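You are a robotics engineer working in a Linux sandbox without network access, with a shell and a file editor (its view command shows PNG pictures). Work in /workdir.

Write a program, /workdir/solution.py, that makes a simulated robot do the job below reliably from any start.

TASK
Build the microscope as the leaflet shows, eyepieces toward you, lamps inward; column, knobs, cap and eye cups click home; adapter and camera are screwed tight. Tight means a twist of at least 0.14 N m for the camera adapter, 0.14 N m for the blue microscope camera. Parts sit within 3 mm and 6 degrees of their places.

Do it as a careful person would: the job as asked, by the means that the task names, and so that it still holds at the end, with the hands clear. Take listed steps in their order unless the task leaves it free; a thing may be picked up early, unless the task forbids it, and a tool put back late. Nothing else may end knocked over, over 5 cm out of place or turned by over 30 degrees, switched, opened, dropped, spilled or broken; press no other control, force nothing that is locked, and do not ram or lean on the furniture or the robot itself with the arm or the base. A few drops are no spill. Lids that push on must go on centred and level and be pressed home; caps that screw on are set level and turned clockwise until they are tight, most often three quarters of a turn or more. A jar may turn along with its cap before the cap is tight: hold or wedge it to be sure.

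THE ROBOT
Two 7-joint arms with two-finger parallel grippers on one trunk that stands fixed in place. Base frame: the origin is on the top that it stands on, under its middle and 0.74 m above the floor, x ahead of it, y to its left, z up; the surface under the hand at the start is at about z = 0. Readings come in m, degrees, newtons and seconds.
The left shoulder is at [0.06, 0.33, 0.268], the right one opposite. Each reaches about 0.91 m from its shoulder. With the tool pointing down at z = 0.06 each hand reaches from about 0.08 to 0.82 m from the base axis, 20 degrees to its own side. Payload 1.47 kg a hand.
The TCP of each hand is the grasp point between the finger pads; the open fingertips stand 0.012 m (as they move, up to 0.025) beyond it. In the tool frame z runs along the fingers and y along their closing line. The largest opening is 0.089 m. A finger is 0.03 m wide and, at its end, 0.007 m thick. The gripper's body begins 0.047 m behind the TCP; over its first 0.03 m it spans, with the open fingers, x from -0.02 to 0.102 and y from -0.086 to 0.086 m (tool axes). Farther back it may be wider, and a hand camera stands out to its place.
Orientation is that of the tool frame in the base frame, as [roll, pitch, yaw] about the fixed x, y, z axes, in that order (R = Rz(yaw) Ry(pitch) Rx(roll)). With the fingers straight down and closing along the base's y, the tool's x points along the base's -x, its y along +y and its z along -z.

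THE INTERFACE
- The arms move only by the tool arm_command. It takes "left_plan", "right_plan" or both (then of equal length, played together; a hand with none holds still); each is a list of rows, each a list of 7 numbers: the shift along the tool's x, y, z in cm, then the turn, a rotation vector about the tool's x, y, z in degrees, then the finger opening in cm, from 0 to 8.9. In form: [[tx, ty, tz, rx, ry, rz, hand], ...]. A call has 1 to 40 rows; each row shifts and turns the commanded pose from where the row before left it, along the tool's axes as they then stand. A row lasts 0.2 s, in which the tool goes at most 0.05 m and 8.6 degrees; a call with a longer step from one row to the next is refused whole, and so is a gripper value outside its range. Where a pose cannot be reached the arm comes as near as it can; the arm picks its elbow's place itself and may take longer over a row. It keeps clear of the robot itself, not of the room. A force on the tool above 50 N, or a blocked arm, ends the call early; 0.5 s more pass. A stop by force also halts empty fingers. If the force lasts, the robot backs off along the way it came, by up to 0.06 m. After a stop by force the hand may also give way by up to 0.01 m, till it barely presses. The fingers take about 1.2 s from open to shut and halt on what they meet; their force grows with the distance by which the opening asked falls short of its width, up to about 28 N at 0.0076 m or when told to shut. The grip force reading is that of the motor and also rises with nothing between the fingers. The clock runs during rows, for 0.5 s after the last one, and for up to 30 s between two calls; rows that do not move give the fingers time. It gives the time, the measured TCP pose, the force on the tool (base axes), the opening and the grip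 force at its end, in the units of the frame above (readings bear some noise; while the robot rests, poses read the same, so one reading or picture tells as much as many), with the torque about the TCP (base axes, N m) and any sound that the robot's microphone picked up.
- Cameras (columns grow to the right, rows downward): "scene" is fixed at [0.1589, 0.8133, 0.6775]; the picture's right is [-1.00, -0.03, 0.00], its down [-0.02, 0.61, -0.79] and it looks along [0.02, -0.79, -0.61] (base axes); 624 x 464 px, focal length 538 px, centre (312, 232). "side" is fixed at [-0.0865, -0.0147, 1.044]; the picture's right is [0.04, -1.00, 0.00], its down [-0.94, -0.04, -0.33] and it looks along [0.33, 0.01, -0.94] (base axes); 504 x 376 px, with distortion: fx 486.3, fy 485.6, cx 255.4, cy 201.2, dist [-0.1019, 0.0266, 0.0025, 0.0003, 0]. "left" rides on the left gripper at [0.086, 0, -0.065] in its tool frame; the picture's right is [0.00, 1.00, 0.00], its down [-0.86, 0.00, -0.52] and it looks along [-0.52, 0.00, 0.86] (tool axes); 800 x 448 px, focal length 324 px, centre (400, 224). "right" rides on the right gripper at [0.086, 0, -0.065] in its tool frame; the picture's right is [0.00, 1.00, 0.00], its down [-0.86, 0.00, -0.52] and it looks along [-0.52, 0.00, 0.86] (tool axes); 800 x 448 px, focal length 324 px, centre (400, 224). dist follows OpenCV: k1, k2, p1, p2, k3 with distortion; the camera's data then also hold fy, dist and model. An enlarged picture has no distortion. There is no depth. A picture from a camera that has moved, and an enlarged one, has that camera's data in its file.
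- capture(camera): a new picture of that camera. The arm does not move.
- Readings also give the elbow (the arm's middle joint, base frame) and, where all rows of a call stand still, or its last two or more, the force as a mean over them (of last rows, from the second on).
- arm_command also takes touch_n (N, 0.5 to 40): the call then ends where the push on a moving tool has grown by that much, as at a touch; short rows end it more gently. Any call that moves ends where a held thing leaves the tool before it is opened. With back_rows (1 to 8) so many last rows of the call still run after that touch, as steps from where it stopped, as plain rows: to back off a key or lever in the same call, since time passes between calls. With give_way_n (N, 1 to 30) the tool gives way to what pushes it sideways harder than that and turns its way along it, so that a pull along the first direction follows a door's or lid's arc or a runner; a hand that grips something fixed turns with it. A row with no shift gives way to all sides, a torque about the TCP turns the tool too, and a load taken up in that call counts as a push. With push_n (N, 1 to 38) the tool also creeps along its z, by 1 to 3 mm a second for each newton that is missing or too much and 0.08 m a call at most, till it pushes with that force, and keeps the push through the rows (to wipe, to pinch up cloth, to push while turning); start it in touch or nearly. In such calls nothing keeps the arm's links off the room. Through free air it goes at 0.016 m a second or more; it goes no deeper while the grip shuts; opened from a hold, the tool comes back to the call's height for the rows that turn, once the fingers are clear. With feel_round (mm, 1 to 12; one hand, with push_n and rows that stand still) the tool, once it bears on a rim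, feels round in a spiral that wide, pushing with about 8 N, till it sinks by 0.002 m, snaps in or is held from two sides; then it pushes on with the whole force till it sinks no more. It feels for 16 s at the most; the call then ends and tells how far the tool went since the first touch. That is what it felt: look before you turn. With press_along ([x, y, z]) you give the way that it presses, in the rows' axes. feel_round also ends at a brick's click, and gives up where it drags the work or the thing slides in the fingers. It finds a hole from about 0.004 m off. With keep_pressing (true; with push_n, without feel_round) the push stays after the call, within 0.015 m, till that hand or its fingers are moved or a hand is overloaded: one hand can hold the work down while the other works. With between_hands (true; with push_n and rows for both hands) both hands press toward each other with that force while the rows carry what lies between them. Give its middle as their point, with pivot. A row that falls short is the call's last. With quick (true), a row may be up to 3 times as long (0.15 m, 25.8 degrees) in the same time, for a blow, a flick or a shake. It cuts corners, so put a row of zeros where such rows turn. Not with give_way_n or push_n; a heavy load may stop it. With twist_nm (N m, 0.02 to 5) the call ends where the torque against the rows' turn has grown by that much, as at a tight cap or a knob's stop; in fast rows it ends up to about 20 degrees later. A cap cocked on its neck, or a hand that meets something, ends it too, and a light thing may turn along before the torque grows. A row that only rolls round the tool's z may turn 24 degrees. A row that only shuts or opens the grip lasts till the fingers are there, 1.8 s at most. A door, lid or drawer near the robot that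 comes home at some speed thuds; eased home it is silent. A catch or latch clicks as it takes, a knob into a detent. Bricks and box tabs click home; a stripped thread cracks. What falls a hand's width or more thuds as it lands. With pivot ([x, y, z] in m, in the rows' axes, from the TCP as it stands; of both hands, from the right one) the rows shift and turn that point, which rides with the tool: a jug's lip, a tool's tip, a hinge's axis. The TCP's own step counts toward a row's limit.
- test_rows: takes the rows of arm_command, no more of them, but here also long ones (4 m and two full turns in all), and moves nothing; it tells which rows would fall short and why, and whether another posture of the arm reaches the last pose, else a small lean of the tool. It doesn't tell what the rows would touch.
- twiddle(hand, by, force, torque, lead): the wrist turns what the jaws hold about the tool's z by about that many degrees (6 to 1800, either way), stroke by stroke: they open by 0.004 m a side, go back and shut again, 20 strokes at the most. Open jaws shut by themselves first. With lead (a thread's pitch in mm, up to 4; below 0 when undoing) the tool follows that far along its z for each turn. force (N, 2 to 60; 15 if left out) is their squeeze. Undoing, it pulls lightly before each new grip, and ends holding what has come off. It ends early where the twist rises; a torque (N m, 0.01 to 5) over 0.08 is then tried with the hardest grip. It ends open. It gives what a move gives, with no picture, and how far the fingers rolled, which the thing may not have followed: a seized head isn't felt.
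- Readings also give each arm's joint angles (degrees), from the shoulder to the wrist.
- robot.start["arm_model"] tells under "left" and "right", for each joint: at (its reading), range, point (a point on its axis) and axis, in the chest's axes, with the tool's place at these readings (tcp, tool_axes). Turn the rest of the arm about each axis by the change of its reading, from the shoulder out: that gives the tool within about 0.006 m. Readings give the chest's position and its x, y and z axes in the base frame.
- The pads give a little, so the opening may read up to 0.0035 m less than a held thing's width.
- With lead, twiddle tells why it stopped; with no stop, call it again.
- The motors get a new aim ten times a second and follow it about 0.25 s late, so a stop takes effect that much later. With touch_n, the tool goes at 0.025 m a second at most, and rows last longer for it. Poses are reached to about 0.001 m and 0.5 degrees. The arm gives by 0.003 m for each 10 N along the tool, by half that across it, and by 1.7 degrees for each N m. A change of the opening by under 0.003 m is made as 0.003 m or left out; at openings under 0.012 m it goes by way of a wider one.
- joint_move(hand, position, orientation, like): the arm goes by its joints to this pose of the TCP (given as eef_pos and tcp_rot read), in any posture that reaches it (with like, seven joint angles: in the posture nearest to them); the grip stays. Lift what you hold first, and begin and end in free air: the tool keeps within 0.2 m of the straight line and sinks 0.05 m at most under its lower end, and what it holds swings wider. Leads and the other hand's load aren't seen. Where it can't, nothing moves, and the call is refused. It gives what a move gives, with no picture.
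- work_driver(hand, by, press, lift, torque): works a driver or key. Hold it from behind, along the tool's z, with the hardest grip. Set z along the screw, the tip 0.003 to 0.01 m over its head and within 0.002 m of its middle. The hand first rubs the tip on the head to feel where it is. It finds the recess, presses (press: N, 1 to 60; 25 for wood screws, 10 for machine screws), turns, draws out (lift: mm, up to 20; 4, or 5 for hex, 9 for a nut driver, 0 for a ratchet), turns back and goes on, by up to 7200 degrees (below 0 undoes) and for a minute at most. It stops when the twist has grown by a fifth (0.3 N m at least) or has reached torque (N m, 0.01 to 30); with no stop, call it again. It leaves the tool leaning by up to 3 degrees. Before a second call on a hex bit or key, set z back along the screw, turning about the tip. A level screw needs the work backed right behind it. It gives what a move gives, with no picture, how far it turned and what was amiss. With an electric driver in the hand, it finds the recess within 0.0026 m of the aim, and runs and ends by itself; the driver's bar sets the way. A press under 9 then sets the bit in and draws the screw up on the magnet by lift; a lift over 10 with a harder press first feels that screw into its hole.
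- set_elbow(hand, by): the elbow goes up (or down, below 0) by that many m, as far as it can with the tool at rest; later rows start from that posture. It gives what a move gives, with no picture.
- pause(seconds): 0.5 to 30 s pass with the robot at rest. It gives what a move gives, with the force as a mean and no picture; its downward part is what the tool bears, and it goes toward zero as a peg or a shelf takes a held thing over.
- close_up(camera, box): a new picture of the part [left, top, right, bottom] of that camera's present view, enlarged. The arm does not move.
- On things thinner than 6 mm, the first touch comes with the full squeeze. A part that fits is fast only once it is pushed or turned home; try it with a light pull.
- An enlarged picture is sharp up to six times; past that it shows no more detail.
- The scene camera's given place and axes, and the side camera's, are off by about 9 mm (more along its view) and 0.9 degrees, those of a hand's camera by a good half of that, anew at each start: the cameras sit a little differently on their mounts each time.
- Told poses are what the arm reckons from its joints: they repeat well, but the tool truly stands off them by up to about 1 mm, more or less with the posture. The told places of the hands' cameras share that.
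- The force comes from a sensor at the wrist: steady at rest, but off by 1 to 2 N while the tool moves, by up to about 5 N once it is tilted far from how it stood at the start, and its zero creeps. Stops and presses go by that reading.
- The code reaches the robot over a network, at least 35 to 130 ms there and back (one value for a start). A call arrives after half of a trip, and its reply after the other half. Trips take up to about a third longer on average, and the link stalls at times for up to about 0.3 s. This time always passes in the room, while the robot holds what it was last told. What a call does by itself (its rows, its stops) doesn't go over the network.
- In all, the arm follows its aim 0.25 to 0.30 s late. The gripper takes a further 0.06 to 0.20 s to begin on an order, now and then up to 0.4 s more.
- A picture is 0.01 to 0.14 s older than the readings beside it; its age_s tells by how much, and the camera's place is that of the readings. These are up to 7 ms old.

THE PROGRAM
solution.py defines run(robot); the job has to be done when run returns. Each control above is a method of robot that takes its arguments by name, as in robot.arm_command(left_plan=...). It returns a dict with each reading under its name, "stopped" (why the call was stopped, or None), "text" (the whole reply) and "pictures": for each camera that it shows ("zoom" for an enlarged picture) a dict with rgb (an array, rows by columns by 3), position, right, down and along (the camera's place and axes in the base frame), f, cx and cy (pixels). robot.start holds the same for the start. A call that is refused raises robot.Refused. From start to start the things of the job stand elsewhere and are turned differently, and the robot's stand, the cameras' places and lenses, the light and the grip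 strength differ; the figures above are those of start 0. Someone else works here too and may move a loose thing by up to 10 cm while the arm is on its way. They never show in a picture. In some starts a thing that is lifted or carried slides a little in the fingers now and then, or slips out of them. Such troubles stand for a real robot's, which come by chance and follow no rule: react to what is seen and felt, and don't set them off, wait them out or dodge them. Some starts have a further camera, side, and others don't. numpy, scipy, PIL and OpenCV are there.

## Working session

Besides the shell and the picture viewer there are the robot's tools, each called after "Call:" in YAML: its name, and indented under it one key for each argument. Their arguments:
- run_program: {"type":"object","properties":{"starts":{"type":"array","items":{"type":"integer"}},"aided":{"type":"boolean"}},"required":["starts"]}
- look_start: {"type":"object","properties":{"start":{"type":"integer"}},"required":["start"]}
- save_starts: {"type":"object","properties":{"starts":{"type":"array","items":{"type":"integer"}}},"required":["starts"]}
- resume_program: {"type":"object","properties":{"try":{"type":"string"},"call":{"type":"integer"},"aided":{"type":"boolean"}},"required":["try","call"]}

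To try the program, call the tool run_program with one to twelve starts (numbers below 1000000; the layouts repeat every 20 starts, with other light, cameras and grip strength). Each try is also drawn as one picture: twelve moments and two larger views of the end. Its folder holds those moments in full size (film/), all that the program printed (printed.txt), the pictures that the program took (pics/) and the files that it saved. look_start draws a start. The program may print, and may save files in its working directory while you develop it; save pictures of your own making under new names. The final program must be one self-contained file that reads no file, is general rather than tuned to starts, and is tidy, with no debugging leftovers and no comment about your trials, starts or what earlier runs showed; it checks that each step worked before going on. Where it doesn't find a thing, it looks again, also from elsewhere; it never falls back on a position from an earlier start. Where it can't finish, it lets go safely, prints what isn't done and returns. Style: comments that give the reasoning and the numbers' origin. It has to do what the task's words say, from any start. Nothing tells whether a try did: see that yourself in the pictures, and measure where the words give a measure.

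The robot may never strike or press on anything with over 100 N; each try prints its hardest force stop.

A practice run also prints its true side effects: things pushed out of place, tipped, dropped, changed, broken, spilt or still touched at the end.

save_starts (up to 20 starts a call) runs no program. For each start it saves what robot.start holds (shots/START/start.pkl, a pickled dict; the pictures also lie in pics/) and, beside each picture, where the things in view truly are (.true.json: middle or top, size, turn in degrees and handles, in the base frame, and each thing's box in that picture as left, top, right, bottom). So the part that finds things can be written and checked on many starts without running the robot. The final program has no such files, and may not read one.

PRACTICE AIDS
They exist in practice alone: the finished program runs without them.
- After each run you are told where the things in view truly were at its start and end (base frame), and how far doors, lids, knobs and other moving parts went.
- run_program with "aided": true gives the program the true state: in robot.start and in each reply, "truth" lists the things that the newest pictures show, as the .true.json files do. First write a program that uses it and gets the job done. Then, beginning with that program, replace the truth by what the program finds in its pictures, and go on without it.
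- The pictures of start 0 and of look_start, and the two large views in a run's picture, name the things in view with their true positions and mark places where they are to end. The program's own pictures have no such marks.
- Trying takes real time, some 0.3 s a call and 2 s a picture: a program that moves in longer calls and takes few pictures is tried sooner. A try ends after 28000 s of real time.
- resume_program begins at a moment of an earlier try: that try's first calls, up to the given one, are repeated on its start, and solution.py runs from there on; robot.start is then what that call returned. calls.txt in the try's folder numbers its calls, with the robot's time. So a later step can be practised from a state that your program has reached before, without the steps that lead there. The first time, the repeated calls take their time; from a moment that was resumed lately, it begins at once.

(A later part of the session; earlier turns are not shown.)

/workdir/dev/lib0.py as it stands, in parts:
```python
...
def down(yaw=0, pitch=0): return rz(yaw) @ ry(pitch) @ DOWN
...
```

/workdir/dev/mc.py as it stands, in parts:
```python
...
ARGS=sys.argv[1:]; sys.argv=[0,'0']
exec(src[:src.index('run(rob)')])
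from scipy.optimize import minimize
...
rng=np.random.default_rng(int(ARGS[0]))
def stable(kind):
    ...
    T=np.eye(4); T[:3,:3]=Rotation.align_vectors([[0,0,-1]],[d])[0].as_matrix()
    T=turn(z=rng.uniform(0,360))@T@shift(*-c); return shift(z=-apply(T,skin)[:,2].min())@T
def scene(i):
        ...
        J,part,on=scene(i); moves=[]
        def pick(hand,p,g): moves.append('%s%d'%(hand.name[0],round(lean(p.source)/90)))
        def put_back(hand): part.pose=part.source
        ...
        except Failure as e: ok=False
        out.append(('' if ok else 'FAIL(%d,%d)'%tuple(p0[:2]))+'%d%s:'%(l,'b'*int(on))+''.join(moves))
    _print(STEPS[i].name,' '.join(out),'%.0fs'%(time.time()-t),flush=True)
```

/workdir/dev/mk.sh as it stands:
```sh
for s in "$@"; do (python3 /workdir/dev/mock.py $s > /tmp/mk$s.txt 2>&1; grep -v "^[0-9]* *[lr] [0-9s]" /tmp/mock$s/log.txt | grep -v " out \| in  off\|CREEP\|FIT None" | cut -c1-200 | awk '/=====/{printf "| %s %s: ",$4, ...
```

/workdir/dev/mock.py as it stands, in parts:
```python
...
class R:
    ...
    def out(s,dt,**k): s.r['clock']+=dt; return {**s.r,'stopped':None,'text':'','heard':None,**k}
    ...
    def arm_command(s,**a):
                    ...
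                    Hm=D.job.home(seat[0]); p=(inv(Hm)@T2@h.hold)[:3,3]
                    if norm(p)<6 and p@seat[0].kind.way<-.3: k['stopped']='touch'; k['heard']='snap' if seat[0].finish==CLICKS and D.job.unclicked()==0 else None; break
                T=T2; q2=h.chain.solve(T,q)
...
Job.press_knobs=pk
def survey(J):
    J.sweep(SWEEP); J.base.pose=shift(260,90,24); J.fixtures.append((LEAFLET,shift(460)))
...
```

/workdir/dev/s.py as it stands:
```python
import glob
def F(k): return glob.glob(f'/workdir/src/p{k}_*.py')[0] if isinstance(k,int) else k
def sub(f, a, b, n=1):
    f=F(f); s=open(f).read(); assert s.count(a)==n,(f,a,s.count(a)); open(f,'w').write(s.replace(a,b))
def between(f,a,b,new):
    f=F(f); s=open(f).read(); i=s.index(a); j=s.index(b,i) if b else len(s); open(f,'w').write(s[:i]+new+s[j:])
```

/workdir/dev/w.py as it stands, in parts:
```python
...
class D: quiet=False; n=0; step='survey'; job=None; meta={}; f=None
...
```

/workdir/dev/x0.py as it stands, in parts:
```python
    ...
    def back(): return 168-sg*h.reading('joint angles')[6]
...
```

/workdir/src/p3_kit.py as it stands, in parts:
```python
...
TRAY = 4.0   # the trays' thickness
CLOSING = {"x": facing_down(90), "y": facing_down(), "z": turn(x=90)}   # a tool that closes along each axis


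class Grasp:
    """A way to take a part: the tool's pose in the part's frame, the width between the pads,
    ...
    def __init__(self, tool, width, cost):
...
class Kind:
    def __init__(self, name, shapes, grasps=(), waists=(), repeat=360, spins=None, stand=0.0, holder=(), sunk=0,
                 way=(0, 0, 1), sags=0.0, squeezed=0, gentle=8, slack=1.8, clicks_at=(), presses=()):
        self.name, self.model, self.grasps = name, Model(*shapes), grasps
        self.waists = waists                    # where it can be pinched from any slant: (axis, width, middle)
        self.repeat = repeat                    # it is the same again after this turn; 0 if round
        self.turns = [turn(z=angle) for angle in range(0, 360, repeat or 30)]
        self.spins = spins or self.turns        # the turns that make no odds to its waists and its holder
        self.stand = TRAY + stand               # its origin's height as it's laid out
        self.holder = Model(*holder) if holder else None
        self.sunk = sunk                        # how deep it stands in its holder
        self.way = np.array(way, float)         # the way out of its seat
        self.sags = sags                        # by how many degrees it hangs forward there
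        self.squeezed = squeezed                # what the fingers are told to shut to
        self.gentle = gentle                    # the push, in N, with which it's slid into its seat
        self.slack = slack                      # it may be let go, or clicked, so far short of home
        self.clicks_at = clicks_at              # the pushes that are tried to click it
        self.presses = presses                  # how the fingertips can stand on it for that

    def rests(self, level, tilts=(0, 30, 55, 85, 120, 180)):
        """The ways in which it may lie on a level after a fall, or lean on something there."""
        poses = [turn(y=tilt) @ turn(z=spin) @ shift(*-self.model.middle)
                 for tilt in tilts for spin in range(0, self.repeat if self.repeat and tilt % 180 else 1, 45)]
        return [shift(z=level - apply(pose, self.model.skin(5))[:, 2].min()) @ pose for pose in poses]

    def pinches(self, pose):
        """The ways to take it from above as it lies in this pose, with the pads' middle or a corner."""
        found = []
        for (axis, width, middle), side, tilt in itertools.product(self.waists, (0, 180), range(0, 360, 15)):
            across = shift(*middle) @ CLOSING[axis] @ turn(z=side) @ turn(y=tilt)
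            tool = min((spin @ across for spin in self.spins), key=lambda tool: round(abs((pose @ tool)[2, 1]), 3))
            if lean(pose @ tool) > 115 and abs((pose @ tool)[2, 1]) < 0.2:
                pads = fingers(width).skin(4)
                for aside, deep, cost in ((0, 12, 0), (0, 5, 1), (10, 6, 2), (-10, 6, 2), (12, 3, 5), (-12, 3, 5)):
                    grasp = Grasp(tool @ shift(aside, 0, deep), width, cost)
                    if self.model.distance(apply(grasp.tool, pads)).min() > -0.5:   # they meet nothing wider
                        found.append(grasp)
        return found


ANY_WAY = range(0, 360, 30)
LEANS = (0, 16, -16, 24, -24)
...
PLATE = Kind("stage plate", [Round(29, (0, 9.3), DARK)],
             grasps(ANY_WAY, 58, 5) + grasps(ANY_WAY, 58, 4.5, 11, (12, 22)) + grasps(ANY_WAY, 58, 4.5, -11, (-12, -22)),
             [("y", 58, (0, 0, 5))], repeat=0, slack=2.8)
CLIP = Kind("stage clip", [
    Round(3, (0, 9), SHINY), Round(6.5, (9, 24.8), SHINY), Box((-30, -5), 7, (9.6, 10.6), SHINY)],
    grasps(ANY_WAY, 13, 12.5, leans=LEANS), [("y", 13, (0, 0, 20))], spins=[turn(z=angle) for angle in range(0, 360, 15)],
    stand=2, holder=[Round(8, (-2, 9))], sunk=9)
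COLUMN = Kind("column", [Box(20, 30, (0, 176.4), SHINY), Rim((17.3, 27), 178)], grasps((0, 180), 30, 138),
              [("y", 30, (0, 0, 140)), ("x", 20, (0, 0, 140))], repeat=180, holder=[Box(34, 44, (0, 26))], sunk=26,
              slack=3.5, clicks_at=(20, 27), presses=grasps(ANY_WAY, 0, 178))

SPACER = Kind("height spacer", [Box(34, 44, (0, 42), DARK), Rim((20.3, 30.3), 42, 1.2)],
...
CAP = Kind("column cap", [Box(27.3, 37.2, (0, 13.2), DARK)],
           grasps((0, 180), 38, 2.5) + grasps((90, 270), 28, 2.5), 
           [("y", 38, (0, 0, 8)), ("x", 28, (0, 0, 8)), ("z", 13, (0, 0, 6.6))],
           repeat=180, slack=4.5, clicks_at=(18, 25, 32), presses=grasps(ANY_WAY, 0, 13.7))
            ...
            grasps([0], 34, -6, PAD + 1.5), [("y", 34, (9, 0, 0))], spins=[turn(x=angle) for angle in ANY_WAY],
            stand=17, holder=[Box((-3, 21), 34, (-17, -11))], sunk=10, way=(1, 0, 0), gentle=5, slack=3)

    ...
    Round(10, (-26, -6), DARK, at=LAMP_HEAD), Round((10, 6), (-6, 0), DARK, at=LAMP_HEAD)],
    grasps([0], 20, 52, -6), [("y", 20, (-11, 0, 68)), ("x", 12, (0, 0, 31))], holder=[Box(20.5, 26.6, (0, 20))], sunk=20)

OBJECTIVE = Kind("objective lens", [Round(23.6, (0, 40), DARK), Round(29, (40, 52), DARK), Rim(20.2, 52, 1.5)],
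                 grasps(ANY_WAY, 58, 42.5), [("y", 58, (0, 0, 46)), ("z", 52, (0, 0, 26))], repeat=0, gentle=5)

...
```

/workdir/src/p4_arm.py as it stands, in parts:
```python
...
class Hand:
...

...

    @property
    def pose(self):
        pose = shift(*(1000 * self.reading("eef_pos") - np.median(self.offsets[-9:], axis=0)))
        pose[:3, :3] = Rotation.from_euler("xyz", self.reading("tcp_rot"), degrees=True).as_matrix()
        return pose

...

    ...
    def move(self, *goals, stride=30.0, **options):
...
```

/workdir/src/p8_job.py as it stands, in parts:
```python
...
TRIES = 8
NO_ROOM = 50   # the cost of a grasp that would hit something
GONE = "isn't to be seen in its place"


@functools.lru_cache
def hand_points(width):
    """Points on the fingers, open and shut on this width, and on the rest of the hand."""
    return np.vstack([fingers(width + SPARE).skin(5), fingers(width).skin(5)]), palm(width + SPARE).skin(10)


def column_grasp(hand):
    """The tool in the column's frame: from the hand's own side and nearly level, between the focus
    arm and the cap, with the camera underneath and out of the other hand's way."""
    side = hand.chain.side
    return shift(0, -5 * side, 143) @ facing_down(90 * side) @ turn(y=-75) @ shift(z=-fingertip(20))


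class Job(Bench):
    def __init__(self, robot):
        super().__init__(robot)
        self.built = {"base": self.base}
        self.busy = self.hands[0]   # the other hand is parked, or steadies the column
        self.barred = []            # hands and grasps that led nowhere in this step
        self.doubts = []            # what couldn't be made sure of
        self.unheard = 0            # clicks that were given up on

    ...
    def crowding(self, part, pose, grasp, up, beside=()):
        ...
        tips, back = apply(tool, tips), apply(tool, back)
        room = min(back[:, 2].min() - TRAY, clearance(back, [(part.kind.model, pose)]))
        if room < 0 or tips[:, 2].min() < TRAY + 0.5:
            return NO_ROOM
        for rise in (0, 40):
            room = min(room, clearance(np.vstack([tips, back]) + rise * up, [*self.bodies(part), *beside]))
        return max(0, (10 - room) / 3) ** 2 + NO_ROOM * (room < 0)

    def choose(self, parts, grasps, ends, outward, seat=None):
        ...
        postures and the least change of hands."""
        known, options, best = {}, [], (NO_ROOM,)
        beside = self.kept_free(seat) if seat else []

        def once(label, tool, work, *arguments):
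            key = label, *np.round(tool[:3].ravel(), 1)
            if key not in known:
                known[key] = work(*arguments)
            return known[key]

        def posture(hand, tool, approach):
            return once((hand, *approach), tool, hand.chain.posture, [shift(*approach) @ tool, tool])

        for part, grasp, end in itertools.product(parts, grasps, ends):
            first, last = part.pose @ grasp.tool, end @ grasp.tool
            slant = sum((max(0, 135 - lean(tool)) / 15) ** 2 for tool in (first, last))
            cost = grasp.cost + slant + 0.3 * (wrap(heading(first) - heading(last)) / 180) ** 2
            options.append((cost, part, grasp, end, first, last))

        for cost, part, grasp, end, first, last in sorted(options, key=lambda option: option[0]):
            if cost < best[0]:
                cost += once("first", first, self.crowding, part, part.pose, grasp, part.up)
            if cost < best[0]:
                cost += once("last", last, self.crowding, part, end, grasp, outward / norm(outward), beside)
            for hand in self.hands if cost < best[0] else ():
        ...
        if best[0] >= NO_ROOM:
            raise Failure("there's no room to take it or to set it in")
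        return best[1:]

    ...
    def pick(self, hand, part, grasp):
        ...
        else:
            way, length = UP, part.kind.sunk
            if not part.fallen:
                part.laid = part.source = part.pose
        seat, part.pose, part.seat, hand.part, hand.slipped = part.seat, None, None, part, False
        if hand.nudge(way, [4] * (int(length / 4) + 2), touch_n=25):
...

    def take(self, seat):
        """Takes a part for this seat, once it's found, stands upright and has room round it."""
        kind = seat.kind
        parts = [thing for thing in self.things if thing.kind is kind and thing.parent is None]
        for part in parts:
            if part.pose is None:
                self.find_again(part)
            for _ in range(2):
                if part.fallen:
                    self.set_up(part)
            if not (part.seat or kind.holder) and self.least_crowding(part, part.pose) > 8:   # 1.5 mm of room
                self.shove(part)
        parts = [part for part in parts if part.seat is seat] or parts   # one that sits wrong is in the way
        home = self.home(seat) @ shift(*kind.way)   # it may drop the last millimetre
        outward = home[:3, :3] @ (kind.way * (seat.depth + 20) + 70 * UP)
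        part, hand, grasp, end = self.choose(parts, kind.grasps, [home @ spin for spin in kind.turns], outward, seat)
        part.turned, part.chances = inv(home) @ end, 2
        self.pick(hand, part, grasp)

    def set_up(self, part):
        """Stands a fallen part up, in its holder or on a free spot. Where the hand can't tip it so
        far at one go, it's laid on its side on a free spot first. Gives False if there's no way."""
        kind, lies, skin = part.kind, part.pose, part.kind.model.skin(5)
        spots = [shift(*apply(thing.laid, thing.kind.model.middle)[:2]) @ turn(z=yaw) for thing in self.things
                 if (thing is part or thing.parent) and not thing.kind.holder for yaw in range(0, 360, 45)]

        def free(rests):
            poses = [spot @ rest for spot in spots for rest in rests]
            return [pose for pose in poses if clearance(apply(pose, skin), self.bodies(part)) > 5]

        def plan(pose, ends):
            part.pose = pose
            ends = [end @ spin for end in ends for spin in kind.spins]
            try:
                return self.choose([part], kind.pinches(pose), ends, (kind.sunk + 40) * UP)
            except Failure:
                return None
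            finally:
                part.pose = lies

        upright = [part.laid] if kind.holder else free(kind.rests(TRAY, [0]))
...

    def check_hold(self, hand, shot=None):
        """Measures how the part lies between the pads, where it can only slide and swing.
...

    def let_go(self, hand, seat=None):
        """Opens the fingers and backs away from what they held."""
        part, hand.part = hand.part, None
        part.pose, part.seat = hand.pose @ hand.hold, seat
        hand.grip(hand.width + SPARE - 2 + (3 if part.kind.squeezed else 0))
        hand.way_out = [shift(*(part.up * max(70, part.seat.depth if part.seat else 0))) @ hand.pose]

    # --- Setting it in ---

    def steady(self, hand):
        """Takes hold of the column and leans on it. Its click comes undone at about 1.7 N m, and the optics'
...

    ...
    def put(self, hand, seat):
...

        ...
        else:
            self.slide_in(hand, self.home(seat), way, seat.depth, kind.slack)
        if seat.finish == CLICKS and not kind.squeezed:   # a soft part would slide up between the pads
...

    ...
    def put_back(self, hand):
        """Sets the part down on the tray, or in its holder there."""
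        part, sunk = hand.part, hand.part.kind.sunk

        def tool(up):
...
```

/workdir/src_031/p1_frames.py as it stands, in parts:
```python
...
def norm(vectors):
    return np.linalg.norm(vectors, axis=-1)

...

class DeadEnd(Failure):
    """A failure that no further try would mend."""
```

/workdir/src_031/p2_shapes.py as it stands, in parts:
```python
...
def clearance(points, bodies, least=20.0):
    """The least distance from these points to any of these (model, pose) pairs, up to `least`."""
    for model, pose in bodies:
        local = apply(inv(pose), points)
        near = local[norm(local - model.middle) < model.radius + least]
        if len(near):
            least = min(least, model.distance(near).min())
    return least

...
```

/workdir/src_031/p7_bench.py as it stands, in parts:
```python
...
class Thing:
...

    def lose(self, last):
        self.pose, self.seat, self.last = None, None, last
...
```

```bash
cd /workdir; cat > /tmp/e.py <<'EOF'
exec(open('/workdir/dev/s.py').read())
import re
s=open(F(3)).read()
s=s.replace('''CLOSING = {"x": facing_down(90), "y": facing_down(), "z": turn(x=90)}   # a tool that closes along each axis
''','''X, Y, Z = facing_down(90), facing_down(), turn(x=90)   # tools that close along a part's three axes
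''')
s=re.sub(r'\("([xyz])", ',lambda m:'(%s, '%m[1].upper(),s)
s=s.replace("(axis, width, middle)\n","(closing, width, middle)\n")
open(F(3),'w').write(s)
between(3,'    def __init__(self, name, shapes','ANY_WAY =','''    def __init__(self, name, shapes, grasps=(), waists=(), repeat=360, spins=None, stand=0.0, holder=(), sunk=0,
                 topples=False, way=(0, 0, 1), sags=0.0, squeezed=0, gentle=8, slack=1.8, clicks_at=(), presses=()):
        self.name, self.model, self.grasps = name, Model(*shapes), grasps
        self.waists = waists                    # where it can be pinched from any slant: (closing, width, middle)
        self.repeat = repeat                    # it is the same again after this turn about z; 0 if round
        self.turns = [turn(z=angle) for angle in range(0, 360, repeat or 30)]
        self.spins = spins or self.turns        # the same, or turns about another axis
        self.stand = TRAY + stand               # its origin's height as it's laid out
        self.holder = Model(*holder) if holder else None
        self.sunk = sunk                        # how deep it stands in its holder
        self.topples = topples                  # whether it can't stand without that
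        self.way = np.array(way, float)         # the way out of its seat
        self.sags = sags                        # by how many degrees it hangs forward there
        self.squeezed = squeezed                # what the fingers are told to shut to
        self.gentle = gentle                    # the push, in N, with which it's slid into its seat
        self.slack = slack                      # it may be let go, or clicked, so far short of home
        self.clicks_at = clicks_at              # the pushes that are tried to click it
        self.presses = presses                  # how the fingertips can stand on it for that

    def rests(self, level, tilts=(0, 30, 55, 85, 120, 180), step=45):
        """The ways in which it may lie on a level after a fall, or lean on something there."""
        poses = [turn(y=tilt) @ turn(z=spin) @ shift(*-self.model.middle)
                 for tilt in tilts for spin in range(0, self.repeat if self.repeat and tilt % 180 else 1, step)]
        return [shift(z=level - apply(pose, self.model.skin(5))[:, 2].min()) @ pose for pose in poses]

    def pinches(self, pose):
        """The ways to take it from above as it lies in this pose, with the pads' middle or a corner."""
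        found = {}
        for (closing, width, middle), spin, side in itertools.product(self.waists, self.spins, (0, 180)):
            for tilt in range(0, 360, 15):
                tool = spin @ shift(*middle) @ closing @ turn(z=side) @ turn(y=tilt)
                if lean(pose @ tool) > 112 and abs((pose @ tool)[2, 1]) < 0.2:
                    found[tuple(tool.round(2).flat)] = tool, width
        pinches = []
        for tool, width in found.values():
            pads = fingers(width).skin(4)
            for aside, deep, cost in ((0, 12, 0), (0, 5, 1), (10, 6, 2), (-10, 6, 2), (12, 3, 5), (-12, 3, 5)):
                grasp = Grasp(tool @ shift(aside, 0, deep), width, cost)
                if self.model.distance(apply(grasp.tool, pads)).min() > -0.5:   # they meet nothing wider
                    pinches.append(grasp)
        return pinches


''')
sub(3,'''[(Y, 13, (0, 0, 20))], spins=[turn(z=angle) for angle in range(0, 360, 15)],
    stand=2, holder=[Round(8, (-2, 9))], sunk=9)''','''[(facing_down(yaw), 13, (0, 0, 20)) for yaw in range(0, 180, 15)],
    stand=2, holder=[Round(8, (-2, 9))], sunk=9, topples=True)''')
sub(3,'''              slack=3.5, clicks_at=(20, 27)''','''              topples=True, slack=3.5, clicks_at=(20, 27)''')
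sub(3,'''sunk=10, way=(1, 0, 0)''','''sunk=10, topples=True, way=(1, 0, 0)''')
sub(3,''', holder=[Box(20.5, 26.6, (0, 20))], sunk=20)''',''',
    holder=[Box(20.5, 26.6, (0, 20))], sunk=20, topples=True)''')
sub(3,'''[(Y, 54, (-28, 0, 30))], sags=0.8)''','''[(Y, 54, (-28, 0, 30)), (Z, 44, (-28, 0, 22))], sags=0.8)''')
sub(3,'''grasps((90, 270), 28, 2.5), 
''','''grasps((90, 270), 28, 2.5),
''')
sub(3,'''OBJECTIVE = Kind("objective lens", [Round(23.6, (0, 40), DARK), Round(29, (40, 52), DARK), Rim(20.2, 52, 1.5)],
                 grasps(ANY_WAY, 58, 42.5), [(Y, 58, (0, 0, 46)), (Z, 52, (0, 0, 26))], repeat=0, gentle=5)''',
'''# Its collar is low, so the fingertips reach 6 mm past it, and it slides that far into its ring when it's let go.
OBJECTIVE = Kind("objective lens", [Round(23.6, (0, 40), DARK), Round(29, (40, 52), DARK), Rim(20.2, 52, 1.5)],
                 grasps(ANY_WAY, 58, 34), [(Y, 58, (0, 0, 46)), (Z, 52, (0, 0, 26))], repeat=0, gentle=5, drops=7)''')
sub(3,"topples=False, way=(0, 0, 1), sags=0.0, squeezed=0, gentle=8, slack=1.8, clicks_at=(), presses=()):","topples=False, way=(0, 0, 1), sags=0.0, squeezed=0, gentle=8, drops=0, slack=1.8,\n                 clicks_at=(), presses=()):")
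sub(3,"        self.slack = slack                      # it may be let go, or clicked, so far short of home","        self.drops = drops                      # it's lowered to so far short of home\n        self.slack = slack                      # it may be let go, or clicked, so far short of that")
sub(1,'''class DeadEnd(Failure):''','''class NoRoom(Failure):
    """No grasp has room at both ends of a move."""


class DeadEnd(Failure):''')
sub(8,'''raise Failure("there's no room to take it or to set it in")''','''raise NoRoom("there's no room to take it or to set it in")''')
sub(8,'''        for part, grasp, end in itertools.product(parts, grasps, ends):
            first, last = part.pose @ grasp.tool, end @ grasp.tool
            slant = sum((max(0, 135 - lean(tool)) / 15) ** 2 for tool in (first, last))
            cost = grasp.cost + slant + 0.3 * (wrap(heading(first) - heading(last)) / 180) ** 2
            options.append((cost, part, grasp, end, first, last))

        for cost, part, grasp, end, first, last in sorted(options, key=lambda option: option[0]):
            if cost < best[0]:
                cost += once("first", first, self.crowding, part, part.pose, grasp, part.up)
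            if cost < best[0]:
''','''        for part, grasp in itertools.product(parts, grasps):
            first, crowding = part.pose @ grasp.tool, self.crowding(part, part.pose, grasp, part.up)
            for end in ends if crowding < NO_ROOM else ():
                last = end @ grasp.tool
                slant = sum((max(0, 135 - lean(tool)) / 15) ** 2 for tool in (first, last))
                cost = grasp.cost + crowding + slant + 0.3 * (wrap(heading(first) - heading(last)) / 180) ** 2
                options.append((cost, part, grasp, end, first, last))

        for cost, part, grasp, end, first, last in sorted(options, key=lambda option: option[0]):
            if cost < best[0]:
''')
sub(8,'''            if not part.fallen:
                part.laid = part.source = part.pose
''','''            part.source = part.pose
''')
sub(8,'''            way, length = UP, part.kind.sunk
''','''            way, length = UP, part.kind.sunk * (not part.fallen)
''')
between(8,'    def take(self, seat):','    def check_hold(','''    def take(self, seat):
        """Takes a part for this seat. One that has fallen is stood up first, if it can stand."""
        kind = seat.kind
        home = self.home(seat) @ shift(*(kind.way * (kind.drops + 1)))
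        outward = home[:3, :3] @ (kind.way * (seat.depth + 20) + 70 * UP)
        parts = [thing for thing in self.things if thing.kind is kind and thing.parent is None]
        for part in parts:
            if part.pose is None:
                self.find_again(part)
        parts = [part for part in parts if part.seat is seat or part.fallen][:1] or parts   # these are in the way
        first = parts[0]

        def to_tray():
            return self.choose(parts, first.grasps, self.free_places(first, 0), 40 * UP)

        def to_seat():
            ends = [home @ spin for spin in (kind.spins if first.fallen else kind.turns)]
            return self.choose(parts, first.grasps, ends, outward, seat)

        if first.fallen and not kind.topples:
            self.lay(*self.make_room(first, to_tray))
        if not (first.seat or kind.holder) and self.least_crowding(first, first.pose) > HEMMED_IN:
            self.shove(first)
        part, hand, grasp, end = self.make_room(first, to_seat)
        part.turned, part.chances = inv(home) @ end, 2
        self.pick(hand, part, grasp)

    # --- Parts that have fallen, or are hemmed in ---

    def free_places(self, part, tilt):
        """Poses with this tilt in which a part can be put down, the most open first. There's sure to be tray
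        where it was laid out itself, and where those were that have been built in."""
        spots = [shift(*apply(thing.laid, thing.kind.model.middle)[:2]) for thing in self.things
                 if (thing is part or thing.parent) and not thing.kind.holder]
        poses = [spot @ turn(z=yaw) @ rest for spot in spots for yaw in range(0, 360, 45)
                 for rest in part.kind.rests(TRAY, [tilt], 90)]
        skin, others = part.kind.model.skin(8), self.bodies(part)
        rooms = [(clearance(apply(pose, skin), others, 80), pose) for pose in poses]
        return [pose for room, pose in sorted(rooms, key=lambda pair: -pair[0]) if room > 5]

    def make_room(self, part, plan):
        """Gives what a plan chooses for a part. Where it finds nothing for one that has fallen, that is
        laid on its side in a place from which it would, or else dragged into the open."""
        for _ in range(3 * part.fallen):
            lies = part.pose
            with contextlib.suppress(NoRoom):
                return plan()
            for pose in self.free_places(part, 90) if self.least_crowding(part, lies) < NO_ROOM else ():
                with contextlib.suppress(NoRoom):
                    try:
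                        part.pose = pose
                        plan()
                    finally:
                        part.pose = lies
                    self.lay(*self.choose([part], part.grasps, [pose @ spin for spin in part.kind.spins], 40 * UP))
                    break
            else:
                self.shove(part)
        return plan()

    def lay(self, part, hand, grasp, end):
        part.chances = 0
        self.pick(hand, part, grasp)
        part.source = end
        self.put_back(hand)

    def least_crowding(self, part, pose, grasps=None):
        return min([NO_ROOM] + [self.crowding(part, pose, grasp, UP) for grasp in grasps or part.grasps])

    def shove(self, part):
        """Drags a part to where there's room round it, with shut fingertips on its top."""
        skin, others = apply(part.pose, part.kind.model.skin(5)), self.bodies(part)
        gap, holds = min(1, clearance(skin, others) - 2), part.grasps[::len(part.grasps) // 40 + 1]

        def cost(way):
            if min(clearance(skin + share * way, others) for share in np.linspace(0.2, 1, 5)) < gap:
                return np.inf
            end = shift(*way) @ part.pose   # where it was laid out there is tray under it
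            return self.least_crowding(part, end, holds) + (norm(way) + norm(end[:3, 3] - part.laid[:3, 3])) / 40

        way = min((length * turn(z=yaw)[:3, 0] for length in (15, 30, 45, 60) for yaw in ANY_WAY), key=cost)
        top = skin[skin[:, 2] > skin[:, 2].max() - 1].mean(0)
        presses = [Grasp(inv(part.pose) @ shift(*top) @ facing_down(yaw), 0, 0) for yaw in ANY_WAY]
        _, hand, grasp, _ = self.choose([part], presses, [shift(*way) @ part.pose], 70 * UP)
        if not self.come_over(hand, part, grasp, 0):
            part.lose(part.pose)
            raise Failure("it isn't where it was seen")
        self.touch_down(hand, part, grasp)
        hand.way_out = [shift(*(way + 70 * UP)) @ hand.pose]
        hand.move(shift(*way) @ hand.pose, stride=3, push_n=5)
        part.pose = shift(*way) @ part.pose
        hand.withdraw()

    def touch_down(self, hand, part, grasp):
        hand.reach(shift(*(10 * part.up)) @ part.pose @ grasp.tool, stride=5, touch_n=6)
        hand.move(shift(*(-4 * part.up)) @ part.pose @ grasp.tool, stride=1, touch_n=3)

    # --- Setting it in ---

''')
sub(8,'''    # --- Setting it in ---

    def steady(''','''    def steady(''')
sub(8,'''NO_ROOM = 50   # the cost of a grasp that would hit something
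''','''NO_ROOM = 50   # the cost of a grasp that would hit something
HEMMED_IN = 8  # that of one with 1.5 mm of room
''')
sub(8,'''            self.slide_in(hand, self.home(seat), way, seat.depth, kind.slack)''','''            self.slide_in(hand, shift(*(way * kind.drops)) @ self.home(seat), way, seat.depth - kind.drops, kind.slack)''')
sub(8,'''        part, sunk = hand.part, hand.part.kind.sunk
''','''        part = hand.part
        sunk = part.kind.sunk * (norm(part.source[:3, 3] - part.laid[:3, 3]) < 5)
''')
sub(7,'''    def lose(self, last):''','''    @property
    def grasps(self):
        return self.kind.pinches(self.pose) if self.fallen else self.kind.grasps

    def lose(self, last):''')
s=open('/workdir/dev/mc.py').read()
i=s.index("        def pick(hand,p,g)"); j=s.index("        out.append(")
s=s[:i]+'''        def pick(hand,p,g): moves.append('%s%d'%(hand.name[0],180-lean(p.pose@g.tool)))
        def put_back(hand): part.pose=part.source; moves.append('>%d '%lean(part.pose))
        J.pick,J.put_back=pick,put_back
        def shove(p,_s=J.shove):
            J.come_over=lambda *a:True; J.touch_down=lambda *a:0; Hand.move=lambda *a,**k:0; Hand.withdraw=lambda *a:0; _s(p); moves.append('S ')
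        J.shove=shove; l=lean(part.pose); p0=apply(part.pose,part.kind.model.middle)
        try: J.take(STEPS[i]); ok=True
        except Failure as e: ok=False
'''+s[j:]
s=s.replace("' '.join(out)","' | '.join(out)")
s=s.replace("    T=turn(z=rng.uniform(0,360))@T@shift(*-c);","""    if kind in(PLATE,SPACER,COLUMN) and T[2,2]<-.5: T=T@turn(x=180)
    if kind.repeat==0 or kind is KNOB: T=min((T@(turn(x=a) if kind is KNOB else turn(z=a)) for a in range(360)),key=lambda T:abs(T[2,1]))
    T=turn(z=rng.uniform(0,360))@T@shift(*-c);""")
open('/workdir/dev/mc.py','w').write(s)
EOF
python3 /tmp/e.py; python3 dev/b.py; (timeout 570 python3 dev/mc.py 0 8 0 1 3 4 5 6 8 > /tmp/a.txt 2>&1 & timeout 570 python3 dev/mc.py 0 8 9 11 12 13 14 15 17 > /tmp/b.txt 2>&1; wait); cat /tmp/a.txt /tmp/b.txt
```

```text
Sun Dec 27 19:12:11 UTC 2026
stage plate 0:S l22 | 0b:l14>0 l21 | 0:S l12 | 90b:l45>90 r59>0 l11 | 0b:l30>0 l21 | 0:l22 | 0:l22 | 0:l12 134s
```

```bash
cd /workdir; cat > /tmp/e.py <<'EOF'
exec(open('/workdir/dev/s.py').read())
s=open(F(3)).read()
s=s.replace(", topples=True","").replace("topples=True, ","").replace("topples=False, ","").replace("        self.topples = topples                  # whether it can't stand without that\n","")
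open(F(3),'w').write(s)
between(3,'    def pinches(self, pose):','ANY_WAY =','''    @functools.lru_cache
    def pinches(self, up):
        """The ways to take it from above, with the pads' middle or a corner, where `up` is that in its own axes."""
        tools = {}
        for (closing, width, middle), spin, side in itertools.product(self.waists, self.spins, (0, 180)):
            for tilt in range(0, 360, 15):
                tool = spin @ shift(*middle) @ closing @ turn(z=side) @ turn(y=tilt)
                if tool[:3, 2] @ up < -0.37 and abs(tool[:3, 1] @ up) < 0.2:   # it leans by 68 degrees at most
                    tools[tuple(tool.round(2).flat)] = tool, width
        pinches = []
        for tool, width in tools.values():
            pads = fingers(width).skin(4)
            for aside, deep, cost in ((0, 12, 0), (0, 5, 1), (10, 6, 2), (-10, 6, 2), (12, 3, 5), (-12, 3, 5)):
                grasp = Grasp(tool @ shift(aside, 0, deep), width, cost)
                if self.model.distance(apply(grasp.tool, pads)).min() > -0.5:   # they meet nothing wider
                    pinches.append(grasp)
        return pinches


''')
sub(7,"self.kind.pinches(self.pose) if","self.kind.pinches(tuple(self.pose[2, :3].round(2))) if")
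between(8,'    def take(self, seat):','    def lay(','''    def take(self, seat):
        """Takes a part for this seat, once it's found, stands upright and has room round it."""
        kind = seat.kind
        parts = [thing for thing in self.things if thing.kind is kind and thing.parent is None]
        for part in parts:
            if part.pose is None:
                self.find_again(part)
            for _ in range(4):
                if part.fallen:
                    self.set_up(part)
            if not (part.seat or kind.holder) and self.least_crowding(part, part.pose) > HEMMED_IN:
                self.shove(part)
        parts = [part for part in parts if part.seat is seat] or parts   # one that sits wrong is in the way
        home = self.home(seat) @ shift(*(kind.way * (kind.drops + 1)))
        outward = home[:3, :3] @ (kind.way * (seat.depth + 20) + 70 * UP)
        part, hand, grasp, end = self.choose(parts, kind.grasps, [home @ spin for spin in kind.turns], outward, seat)
        part.turned, part.chances = inv(home) @ end, 2
        self.pick(hand, part, grasp)

    # --- Parts that have fallen, or are hemmed in ---

    def free_places(self, part, tilt):
        """Poses with this tilt in which a part can be put down. There's sure to be tray where it was
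        laid out itself, and where those were that have been built in; the most open spots serve."""
        if part.kind is CLIP and not tilt:   # it stands only in its holder
            return [part.laid @ turn(z=yaw) for yaw in range(0, 360, 45)]
        skin, others = part.kind.model.skin(8), self.bodies(part)
        spots = [np.r_[apply(thing.laid, thing.kind.model.middle)[:2], 0] for thing in self.things
                 if (thing is part or thing.parent) and not thing.kind.holder]
        spots = spots or [np.r_[part.laid[:2, 3], 0]]
        spots.sort(key=lambda spot: -clearance([spot + 20 * UP], others, 120) + norm(spot - part.laid[:3, 3]) / 20)
        poses = [shift(*spot) @ turn(z=yaw) @ rest for spot in spots[:3] for yaw in range(0, 360, 45)
                 for rest in part.kind.rests(TRAY, [tilt], 90)]
        return [pose for pose in poses if clearance(apply(pose, skin), others) > 5]

    def set_up(self, part):
        """Stands a fallen part up. Where the hand can't tip it so far at one go, it's laid on its side
        in a place from where it can; and where it can't be taken at all, it's dragged into the open."""
        lies, upright = part.pose, self.free_places(part, 0)

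        def move(start, ends):
            part.pose = start
            try:
                return self.choose([part], part.grasps, ends, 45 * UP)
            except NoRoom:
                return None
            finally:
                part.pose = lies

        choice = move(lies, [end @ spin for end in upright for spin in (part.kind.spins if part.kind is KNOB else [np.eye(4)])])
        for pose in self.free_places(part, 90) if self.least_crowding(part, lies) < NO_ROOM else ():
            if not choice:
                choice = move(lies, [pose @ spin for spin in part.kind.spins])
                choice = choice and move(pose, upright) and choice
        if choice:
            self.lay(*choice)
        else:
            self.shove(part)

''')
sub(8,'''        known, options, best = {}, [], (NO_ROOM,)
        beside = self.kept_free(seat) if seat else []

        def once(label, tool, work, *arguments):
            key = label, *np.round(tool[:3].ravel(), 1)
            if key not in known:
                known[key] = work(*arguments)
            return known[key]

        def posture(hand, tool, approach):
            return once((hand, *approach), tool, hand.chain.posture, [shift(*approach) @ tool, tool])
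''','''        crowded, options, best = {}, [], (NO_ROOM,)
        beside = self.kept_free(seat) if seat else []

        def once(known, label, tool, work, *arguments):
            key = label, *np.round(tool[:3].ravel(), 1)
            if key not in known:
                known[key] = work(*arguments)
            return known[key]

        def posture(hand, tool, approach):
            return once(self.postures, (hand, *approach), tool, hand.chain.posture, [shift(*approach) @ tool, tool])
''')
sub(8,'once("last", last,','once(crowded, grasp.width, last,')
sub(8,"        self.doubts = []  ","        self.postures = {}          # those that have been worked out\n        self.doubts = []  ")
EOF
python3 /tmp/e.py; python3 dev/b.py; (timeout 280 python3 -m cProfile -s cumtime dev/mc.py 0 3 9 > /tmp/a.txt 2>&1 & timeout 280 python3 dev/mc.py 0 6 11 12 13 14 15 17 > /tmp/b.txt 2>&1; wait); head -40 /tmp/a.txt | cut -c1-150; cat /tmp/b.txt
```

```text
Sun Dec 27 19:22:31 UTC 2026
left lamp 74:S l29>0 l0 | 74:r30>90 l14>0 l0 | 89:l14>0 r0 37s
         12502047 function calls (12482579 primitive calls) in 37.823 seconds

   Ordered by: cumulative time

   ncalls  tottime  percall  cumtime  percall filename:lineno(function)
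    511/1    0.062    0.000   37.825   37.825 {built-in method builtins.exec}
        1    0.000    0.000   37.825   37.825 mc.py:1(<module>)
        3    0.000    0.000   36.061   12.020 <string>:1524(take)
        5    0.001    0.000   34.619    6.924 <string>:1559(set_up)
       13    0.046    0.004   26.628    2.048 <string>:1418(choose)
        9    0.001    0.000   23.981    2.665 <string>:1564(move)
     5437    3.060    0.001   21.211    0.004 <string>:272(clearance)
     2369    0.146    0.000   19.566    0.008 <string>:1407(crowding)
     1229    0.019    0.000   18.643    0.015 <string>:1425(once)
      182    0.030    0.000   11.993    0.066 <string>:557(posture)
      539    0.007    0.000   11.865    0.022 <string>:1431(posture)
     1575    0.802    0.001    9.349    0.006 <string>:514(solve)
   184605    0.317    0.000    8.048    0.000 <string>:49(norm)
   184605    1.928    0.000    7.694    0.000 _linalg.py:2623(norm)
   344524    7.065    0.000    7.065    0.000 {method 'reduce' of 'numpy.ufunc' objects}
    13338    0.126    0.000    5.752    0.000 <string>:268(distance)
   279917    5.353    0.000    5.587    0.000 <string>:45(apply)
    17763    2.068    0.000    5.463    0.000 <string>:503(forward)
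       11    0.002    0.000    5.049    0.459 <string>:1589(least_crowding)
        1    0.000    0.000    3.853    3.853 mc.py:52(shove)
        1    0.000    0.000    3.853    3.853 <string>:1592(shove)
    21662    0.552    0.000    3.074    0.000 <string>:199(distance)
   117262    0.173    0.000    2.901    0.000 <string>:41(inv)
        9    0.008    0.001    2.826    0.314 <string>:1545(free_places)
       71    0.005    0.000    2.713    0.038 __init__.py:1(<module>)
   117262    1.296    0.000    2.704    0.000 _linalg.py:557(inv)
   128110    0.727    0.000    2.604    0.000 <string>:23(turn)
    11935    0.691    0.000    2.367    0.000 <string>:37(untwist)
10545/9317    0.011    0.000    2.316    0.000 {built-in method builtins.max}
     1857    0.003    0.000    2.302    0.001 <string>:575(<genexpr>)
     1228    0.088    0.000    2.299    0.002 <string>:548(strain)
    60540    1.482    0.000    2.039    0.000 _index_tricks_impl.py:344(__getitem__)
38150/36085    0.029    0.000    1.977    0.000 {built-in method builtins.min}
      728    0.102    0.000    1.954    0.003 <string>:245(skin)
objective 179:l29>90 l44>0 r0 | 0:l0 | 82:l37>0 l0 | 82:l67>0 l0 | FAIL(347,44)82b: | 82b:l37>0 l0 70s
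```

```bash
cd /workdir; cat > /tmp/e.py <<'EOF'
exec(open('/workdir/dev/s.py').read())
sub(2,'''    for model, pose in bodies:
        local = apply(inv(pose), points)
        near = local[norm(local - model.middle) < model.radius + least]
        if len(near):
            least = min(least, model.distance(near).min())
''','''    points = np.asarray(points)
    squares = np.einsum("ij,ij->i", points, points)
    for model, pose in bodies:
        middle = apply(pose, model.middle)
        near = points[squares - points @ (2 * middle) + middle @ middle < max(0, model.radius + least) ** 2]
        if len(near):
            least = min(least, model.distance((near - pose[:3, 3]) @ pose[:3, :3]).min())
''')
sub(1,"    return np.linalg.norm(vectors, axis=-1)","    return np.sqrt(np.einsum(\"...i,...i\", vectors, vectors))")
sub(3,'''            for aside, deep, cost in ((0, 12, 0), (0, 5, 1), (10, 6, 2), (-10, 6, 2), (12, 3, 5), (-12, 3, 5)):
                grasp = Grasp(tool @ shift(aside, 0, deep), width, cost)
''','''            for aside, deep in ((0, 12), *itertools.product((0, 5, -5, 10, -10), (6, 3))):
                grasp = Grasp(tool @ shift(aside, 0, deep), width, 12 / deep - 1 + abs(aside) / 10)
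''')
sub(8,'''        room = min(back[:, 2].min() - TRAY, clearance(back, [(part.kind.model, pose)]))
        if room < 0 or tips[:, 2].min() < TRAY + 0.5:
            return NO_ROOM
''','''        room = back[:, 2].min() - TRAY
        if room < 0 or tips[:, 2].min() < TRAY + 0.5:
            return NO_ROOM
        room = min(room, clearance(back, [(part.kind.model, pose)]))
''')
sub(8,'''        for rise in (0, 40):
            room = min(room, clearance(np.vstack([tips, back]) + rise * up, [*self.bodies(part), *beside]))
''','''        for rise in (0, 40):
            if room >= 0:
                room = clearance(np.vstack([tips, back]) + rise * up, [*self.bodies(part), *beside], min(room, 10))
''')
EOF
python3 /tmp/e.py; python3 dev/b.py; (timeout 200 python3 -m cProfile -s cumtime dev/mc.py 0 2 13 > /tmp/a.txt 2>&1 & timeout 200 python3 dev/mc.py 0 4 8 17 > /tmp/b.txt 2>&1; wait); head -30 /tmp/a.txt | cut -c1-150; cat /tmp/b.txt
```

```text
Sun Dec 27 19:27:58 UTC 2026
camera adapter 138:r18>90 r30>0 r0 | FAIL(246,-10)0: 19s
         6742281 function calls (6721968 primitive calls) in 19.866 seconds

   Ordered by: cumulative time

   ncalls  tottime  percall  cumtime  percall filename:lineno(function)
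    511/1    0.065    0.000   19.869   19.869 {built-in method builtins.exec}
        1    0.001    0.001   19.869   19.869 mc.py:1(<module>)
        2    0.000    0.000   18.372    9.186 <string>:1528(take)
        2    0.001    0.000   15.367    7.683 <string>:1563(set_up)
       12    0.257    0.021   14.247    1.187 <string>:1422(choose)
       10    0.013    0.001   13.555    1.355 <string>:1568(move)
    20951    0.301    0.000   11.850    0.001 <string>:1409(crowding)
     7292    3.568    0.000   10.607    0.001 <string>:272(clearance)
    19244    0.153    0.000    6.191    0.000 <string>:268(distance)
    17978    0.131    0.000    5.287    0.000 <string>:1429(once)
       78    0.013    0.000    3.780    0.048 <string>:559(posture)
      444    0.003    0.000    3.697    0.008 <string>:1435(posture)
       27    0.003    0.000    2.955    0.109 <string>:1593(least_crowding)
   308013    2.640    0.000    2.800    0.000 <string>:45(apply)
    28486    0.582    0.000    2.752    0.000 <string>:199(distance)
      708    0.239    0.000    2.720    0.004 <string>:516(solve)
       71    0.008    0.000    2.675    0.038 __init__.py:1(<module>)
    31725    0.692    0.000    2.214    0.000 <string>:161(distance)
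   152781    1.807    0.000    1.807    0.000 {method 'reduce' of 'numpy.ufunc' objects}
     6249    0.668    0.000    1.780    0.000 <string>:505(forward)
        1    0.000    0.000    1.719    1.719 mc.py:52(shove)
        1    0.000    0.000    1.719    1.719 <string>:1596(shove)
38729/35104    0.022    0.000    1.676    0.000 {built-in method builtins.min}
       48    0.001    0.000    1.633    0.034 <string>:1601(cost)
column cap FAIL(389,198)179:S S S S  | 0b:l60>90 l30>0 l0 | 0:l0 | 0b:l29>0 l0 42s
left eye cup 77:r27>90 r30>0 r16 | 77:S l17>0 l16 | 0:l16 | 0:r24 70s
```

```bash
cd /workdir; sed -i 's/^def survey(J):/Hand.bear=lambda *a:0\ndef survey(J):/' dev/mock.py; sed -i 's/p@seat\[0\].kind.way<-.3/p@seat[0].kind.way<seat[0].kind.drops-.3/; s/if norm(p)<6 and/if norm(p)<10 and/' dev/mock.py; python3 dev/b.py; bash dev/mk.sh 0 2
cat > dev/x8.py <<'EOF'

_b=begin
def begin(robot):
    J=_b(robot); J.things[3].lose(J.hands[1].pose); J.hands[1].opening=0; J.hands[1].way_out=[]; D.n=383; return J
EOF
python3 dev/b.py resume=runs/033_start7/state_11.pkl extra=dev/x8.py; sed -n 380,386p runs/033_start7/calls.txt; head -3 runs/033_start7/calls.txt
```

```text
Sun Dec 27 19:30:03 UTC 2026
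done ['snap', 'snap', 'snap', 'snap', 'snap', 'snap'] []
1090.9999999999984 440
| stage plate: left L22/22 y-150>-150 3.5s | right clip: left L24/24 y30>-5 6.1s | left clip: left L24/24 y-0>35 1.8s | column real: left L0/0 y0>0 0.1s | spacer real: left L29/29 y-90>-90 0.3s | focus arm: left L0/0 y180>180 0.2s | left knob: left L0/1 y-90>90 0.3s | right knob: left L0/1 y90>-90 0.1s | column cap: left L0/0 y97>90 0.1s | left lamp: right L0/0 y90>90 0.2s | right lamp: right L0/0 y90>-90 0.1s | objective real: right L0/1 y30>-0 0.4s | head real: right L0/1 y0>0 0.1s 296 HEAD 0.0 0.0
| camera adapter: right L0/1 y180>-150 1.6s | camera real: right L0/1 y90>180 0.6s 332 HEAD 0.0 0.0
| left eyepiece: left L0/36 y180>180 2.7s | right eyepiece: left L0/36 y-90>-90 0.5s | left eye: right L24/19 y-0>-27 13.3s | right eye: right L24/12 y-0>-0 5.0s 435 HEAD 0.0 0.0
440 PRINT done ['snap', 'snap', 'snap', 'snap', 'snap', 'snap'] []
440 PRINT 1090.9999999999984 440

done ['snap', 'snap', 'snap', 'snap', 'snap', 'snap'] []
1127.0999999999985 452
| stage plate: right L0/0 y-30>-30 1.2s left L22/22 y-30>-30 3.7s | right clip: left L24/24 y30>-5 5.8s | left clip: left L24/24 y-0>35 1.3s | column real: left L0/0 y0>0 0.1s | spacer real: left L29/29 y-93>-90 0.3s | focus arm: left L0/0 y180>180 0.1s | left knob: left L0/1 y-90>90 0.2s | right knob: left L0/1 y90>-90 0.1s | column cap: left L0/0 y14>0 0.4s | left lamp: right L0/0 y90>90 0.3s | right lamp: right L0/0 y90>-90 0.1s | objective real: right L0/1 y30>-0 0.7s | head real: right L0/1 y0>0 0.2s 306 HEAD 0.0 0.0
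| camera adapter: right L0/1 y180>-150 2.0s | camera real: right L0/1 y-92>180 0.6s 343 HEAD 0.0 0.0
| left eyepiece: left L0/36 y0>0 2.4s | right eyepiece: left L0/36 y0>0 0.5s | left eye: right L16/31 y-0>-56 11.2s | right eye: right L24/12 y-0>-0 3.5s 447 HEAD 0.0 0.0
452 PRINT done ['snap', 'snap', 'snap', 'snap', 'snap', 'snap'] []
452 PRINT 1127.0999999999985 452

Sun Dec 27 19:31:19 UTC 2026
resume call 372 clock 687.6
['372 687.6 s close_up\n']
380 706.8 s arm_command
381 709.4 s arm_command
382 710.7 s joint_move
383 711.9 s arm_command
384 713.9 s arm_command
385 720.5 s joint_move
386 720.6 s close_up
1 4.4 s joint_move
2 10.6 s joint_move
3 10.6 s capture
```

```bash
cd /workdir; mkdir -p /tmp/mc; python3 dev/b.py >/dev/null; cp solution.py /tmp/mc/sol.py; sed -i "s#exec(src\[:src.index('run(rob)')\])#exec(src[:src.index('run(rob)')].replace('/workdir/solution.py','/tmp/mc/sol.py'))#" dev/mc.py; python3 dev/b.py resume=runs/033_start7/state_11.pkl extra=dev/x8.py; nohup nice python3 dev/mc.py 1 10 0 1 3 4 5 6 8 9 11 12 13 14 15 17 > /tmp/a.txt 2>&1 &
```

```text
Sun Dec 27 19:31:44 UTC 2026
resume call 372 clock 687.6
['372 687.6 s close_up\n']
```

Call:
resume_program:
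  try: "033_start7"
  call: 383

```text
start 7: the program ran to its end; ended at 1825 s after 555 calls; force stops 1, the hardest at 50 N; side effects: none; picture: runs/034_start7/film.png
truly, at the start (base frame, m): stage plate middle [0.212, 0.252, 0.009], turned -92.0 degrees; stage clip middle [0.203, 0.335, 0.019], turned -90.0 degrees; stage clip middle [0.203, 0.39, 0.019], turned -90.0 degrees; spot lamp middle [0.272, -0.158, 0.045], turned -90.0 degrees; spot lamp middle [0.272, -0.224, 0.045], turned -90.0 degrees; height spacer middle [0.29, 0.225, 0.025], turned -99.0 degrees; focus arm middle [0.34, 0.314, 0.026], turned -90.0 degrees; objective lens middle [0.39, -0.058, 0.03], turned -90.0 degrees; microscope head middle [0.379, -0.178, 0.056], turned -90.0 degrees; eyepiece middle [0.198, -0.148, 0.03], turned -90.0 degrees; eyepiece middle [0.198, -0.214, 0.03], turned -90.0 degrees; microscope column middle [0.37, 0.402, 0.093], turned -90.0 degrees; focus knob middle [0.19, -0.075, 0.021], turned 0.0 degrees; focus knob middle [0.256, -0.065, 0.021], turned 0.0 degrees; column cap middle [0.402, 0.233, 0.011], turned -92.0 degrees; rubber eye cup middle [0.2, -0.281, 0.013], turned -98.0 degrees
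truly, at the end (base frame, m): stage plate middle [0.261, 0.091, 0.029], turned -92.0 degrees; stage clip middle [0.29, 0.118, 0.038], turned -54.0 degrees; stage clip middle [0.289, 0.063, 0.038], turned -126.0 degrees; spot lamp middle [0.255, 0.148, 0.065], turned -90.0 degrees; spot lamp middle [0.255, 0.033, 0.065], turned 90.0 degrees; height spacer middle [0.374, 0.09, 0.071], turned -90.0 degrees; focus arm middle [0.311, 0.09, 0.113], turned -90.0 degrees; objective lens middle [0.261, 0.09, 0.119], turned -65.0 degrees; microscope head middle [0.25, 0.091, 0.173], turned -91.0 degrees; eyepiece middle [0.208, 0.122, 0.217], turned -89.0 degrees; eyepiece middle [0.207, 0.06, 0.217], turned -91.0 degrees; microscope column middle [0.374, 0.09, 0.113], turned -90.0 degrees; focus knob middle [0.344, 0.059, 0.114], turned 180.0 degrees; focus knob middle [0.344, 0.122, 0.114], turned 180.0 degrees; column cap middle [0.374, 0.09, 0.201], turned -90.0 degrees; rubber eye cup middle [0.192, 0.061, 0.239], turned -101.0 degrees
The right eyepiece: the left hand fell 177 mm short.
The right eyepiece: the left hand fell 67 mm short.
done ['snap', 'snap', 'snap', 'snap', 'thud', 'pop', 'snap', 'pop', 'snap', 'pop', 'snap', 'snap', 'snap'] []
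```

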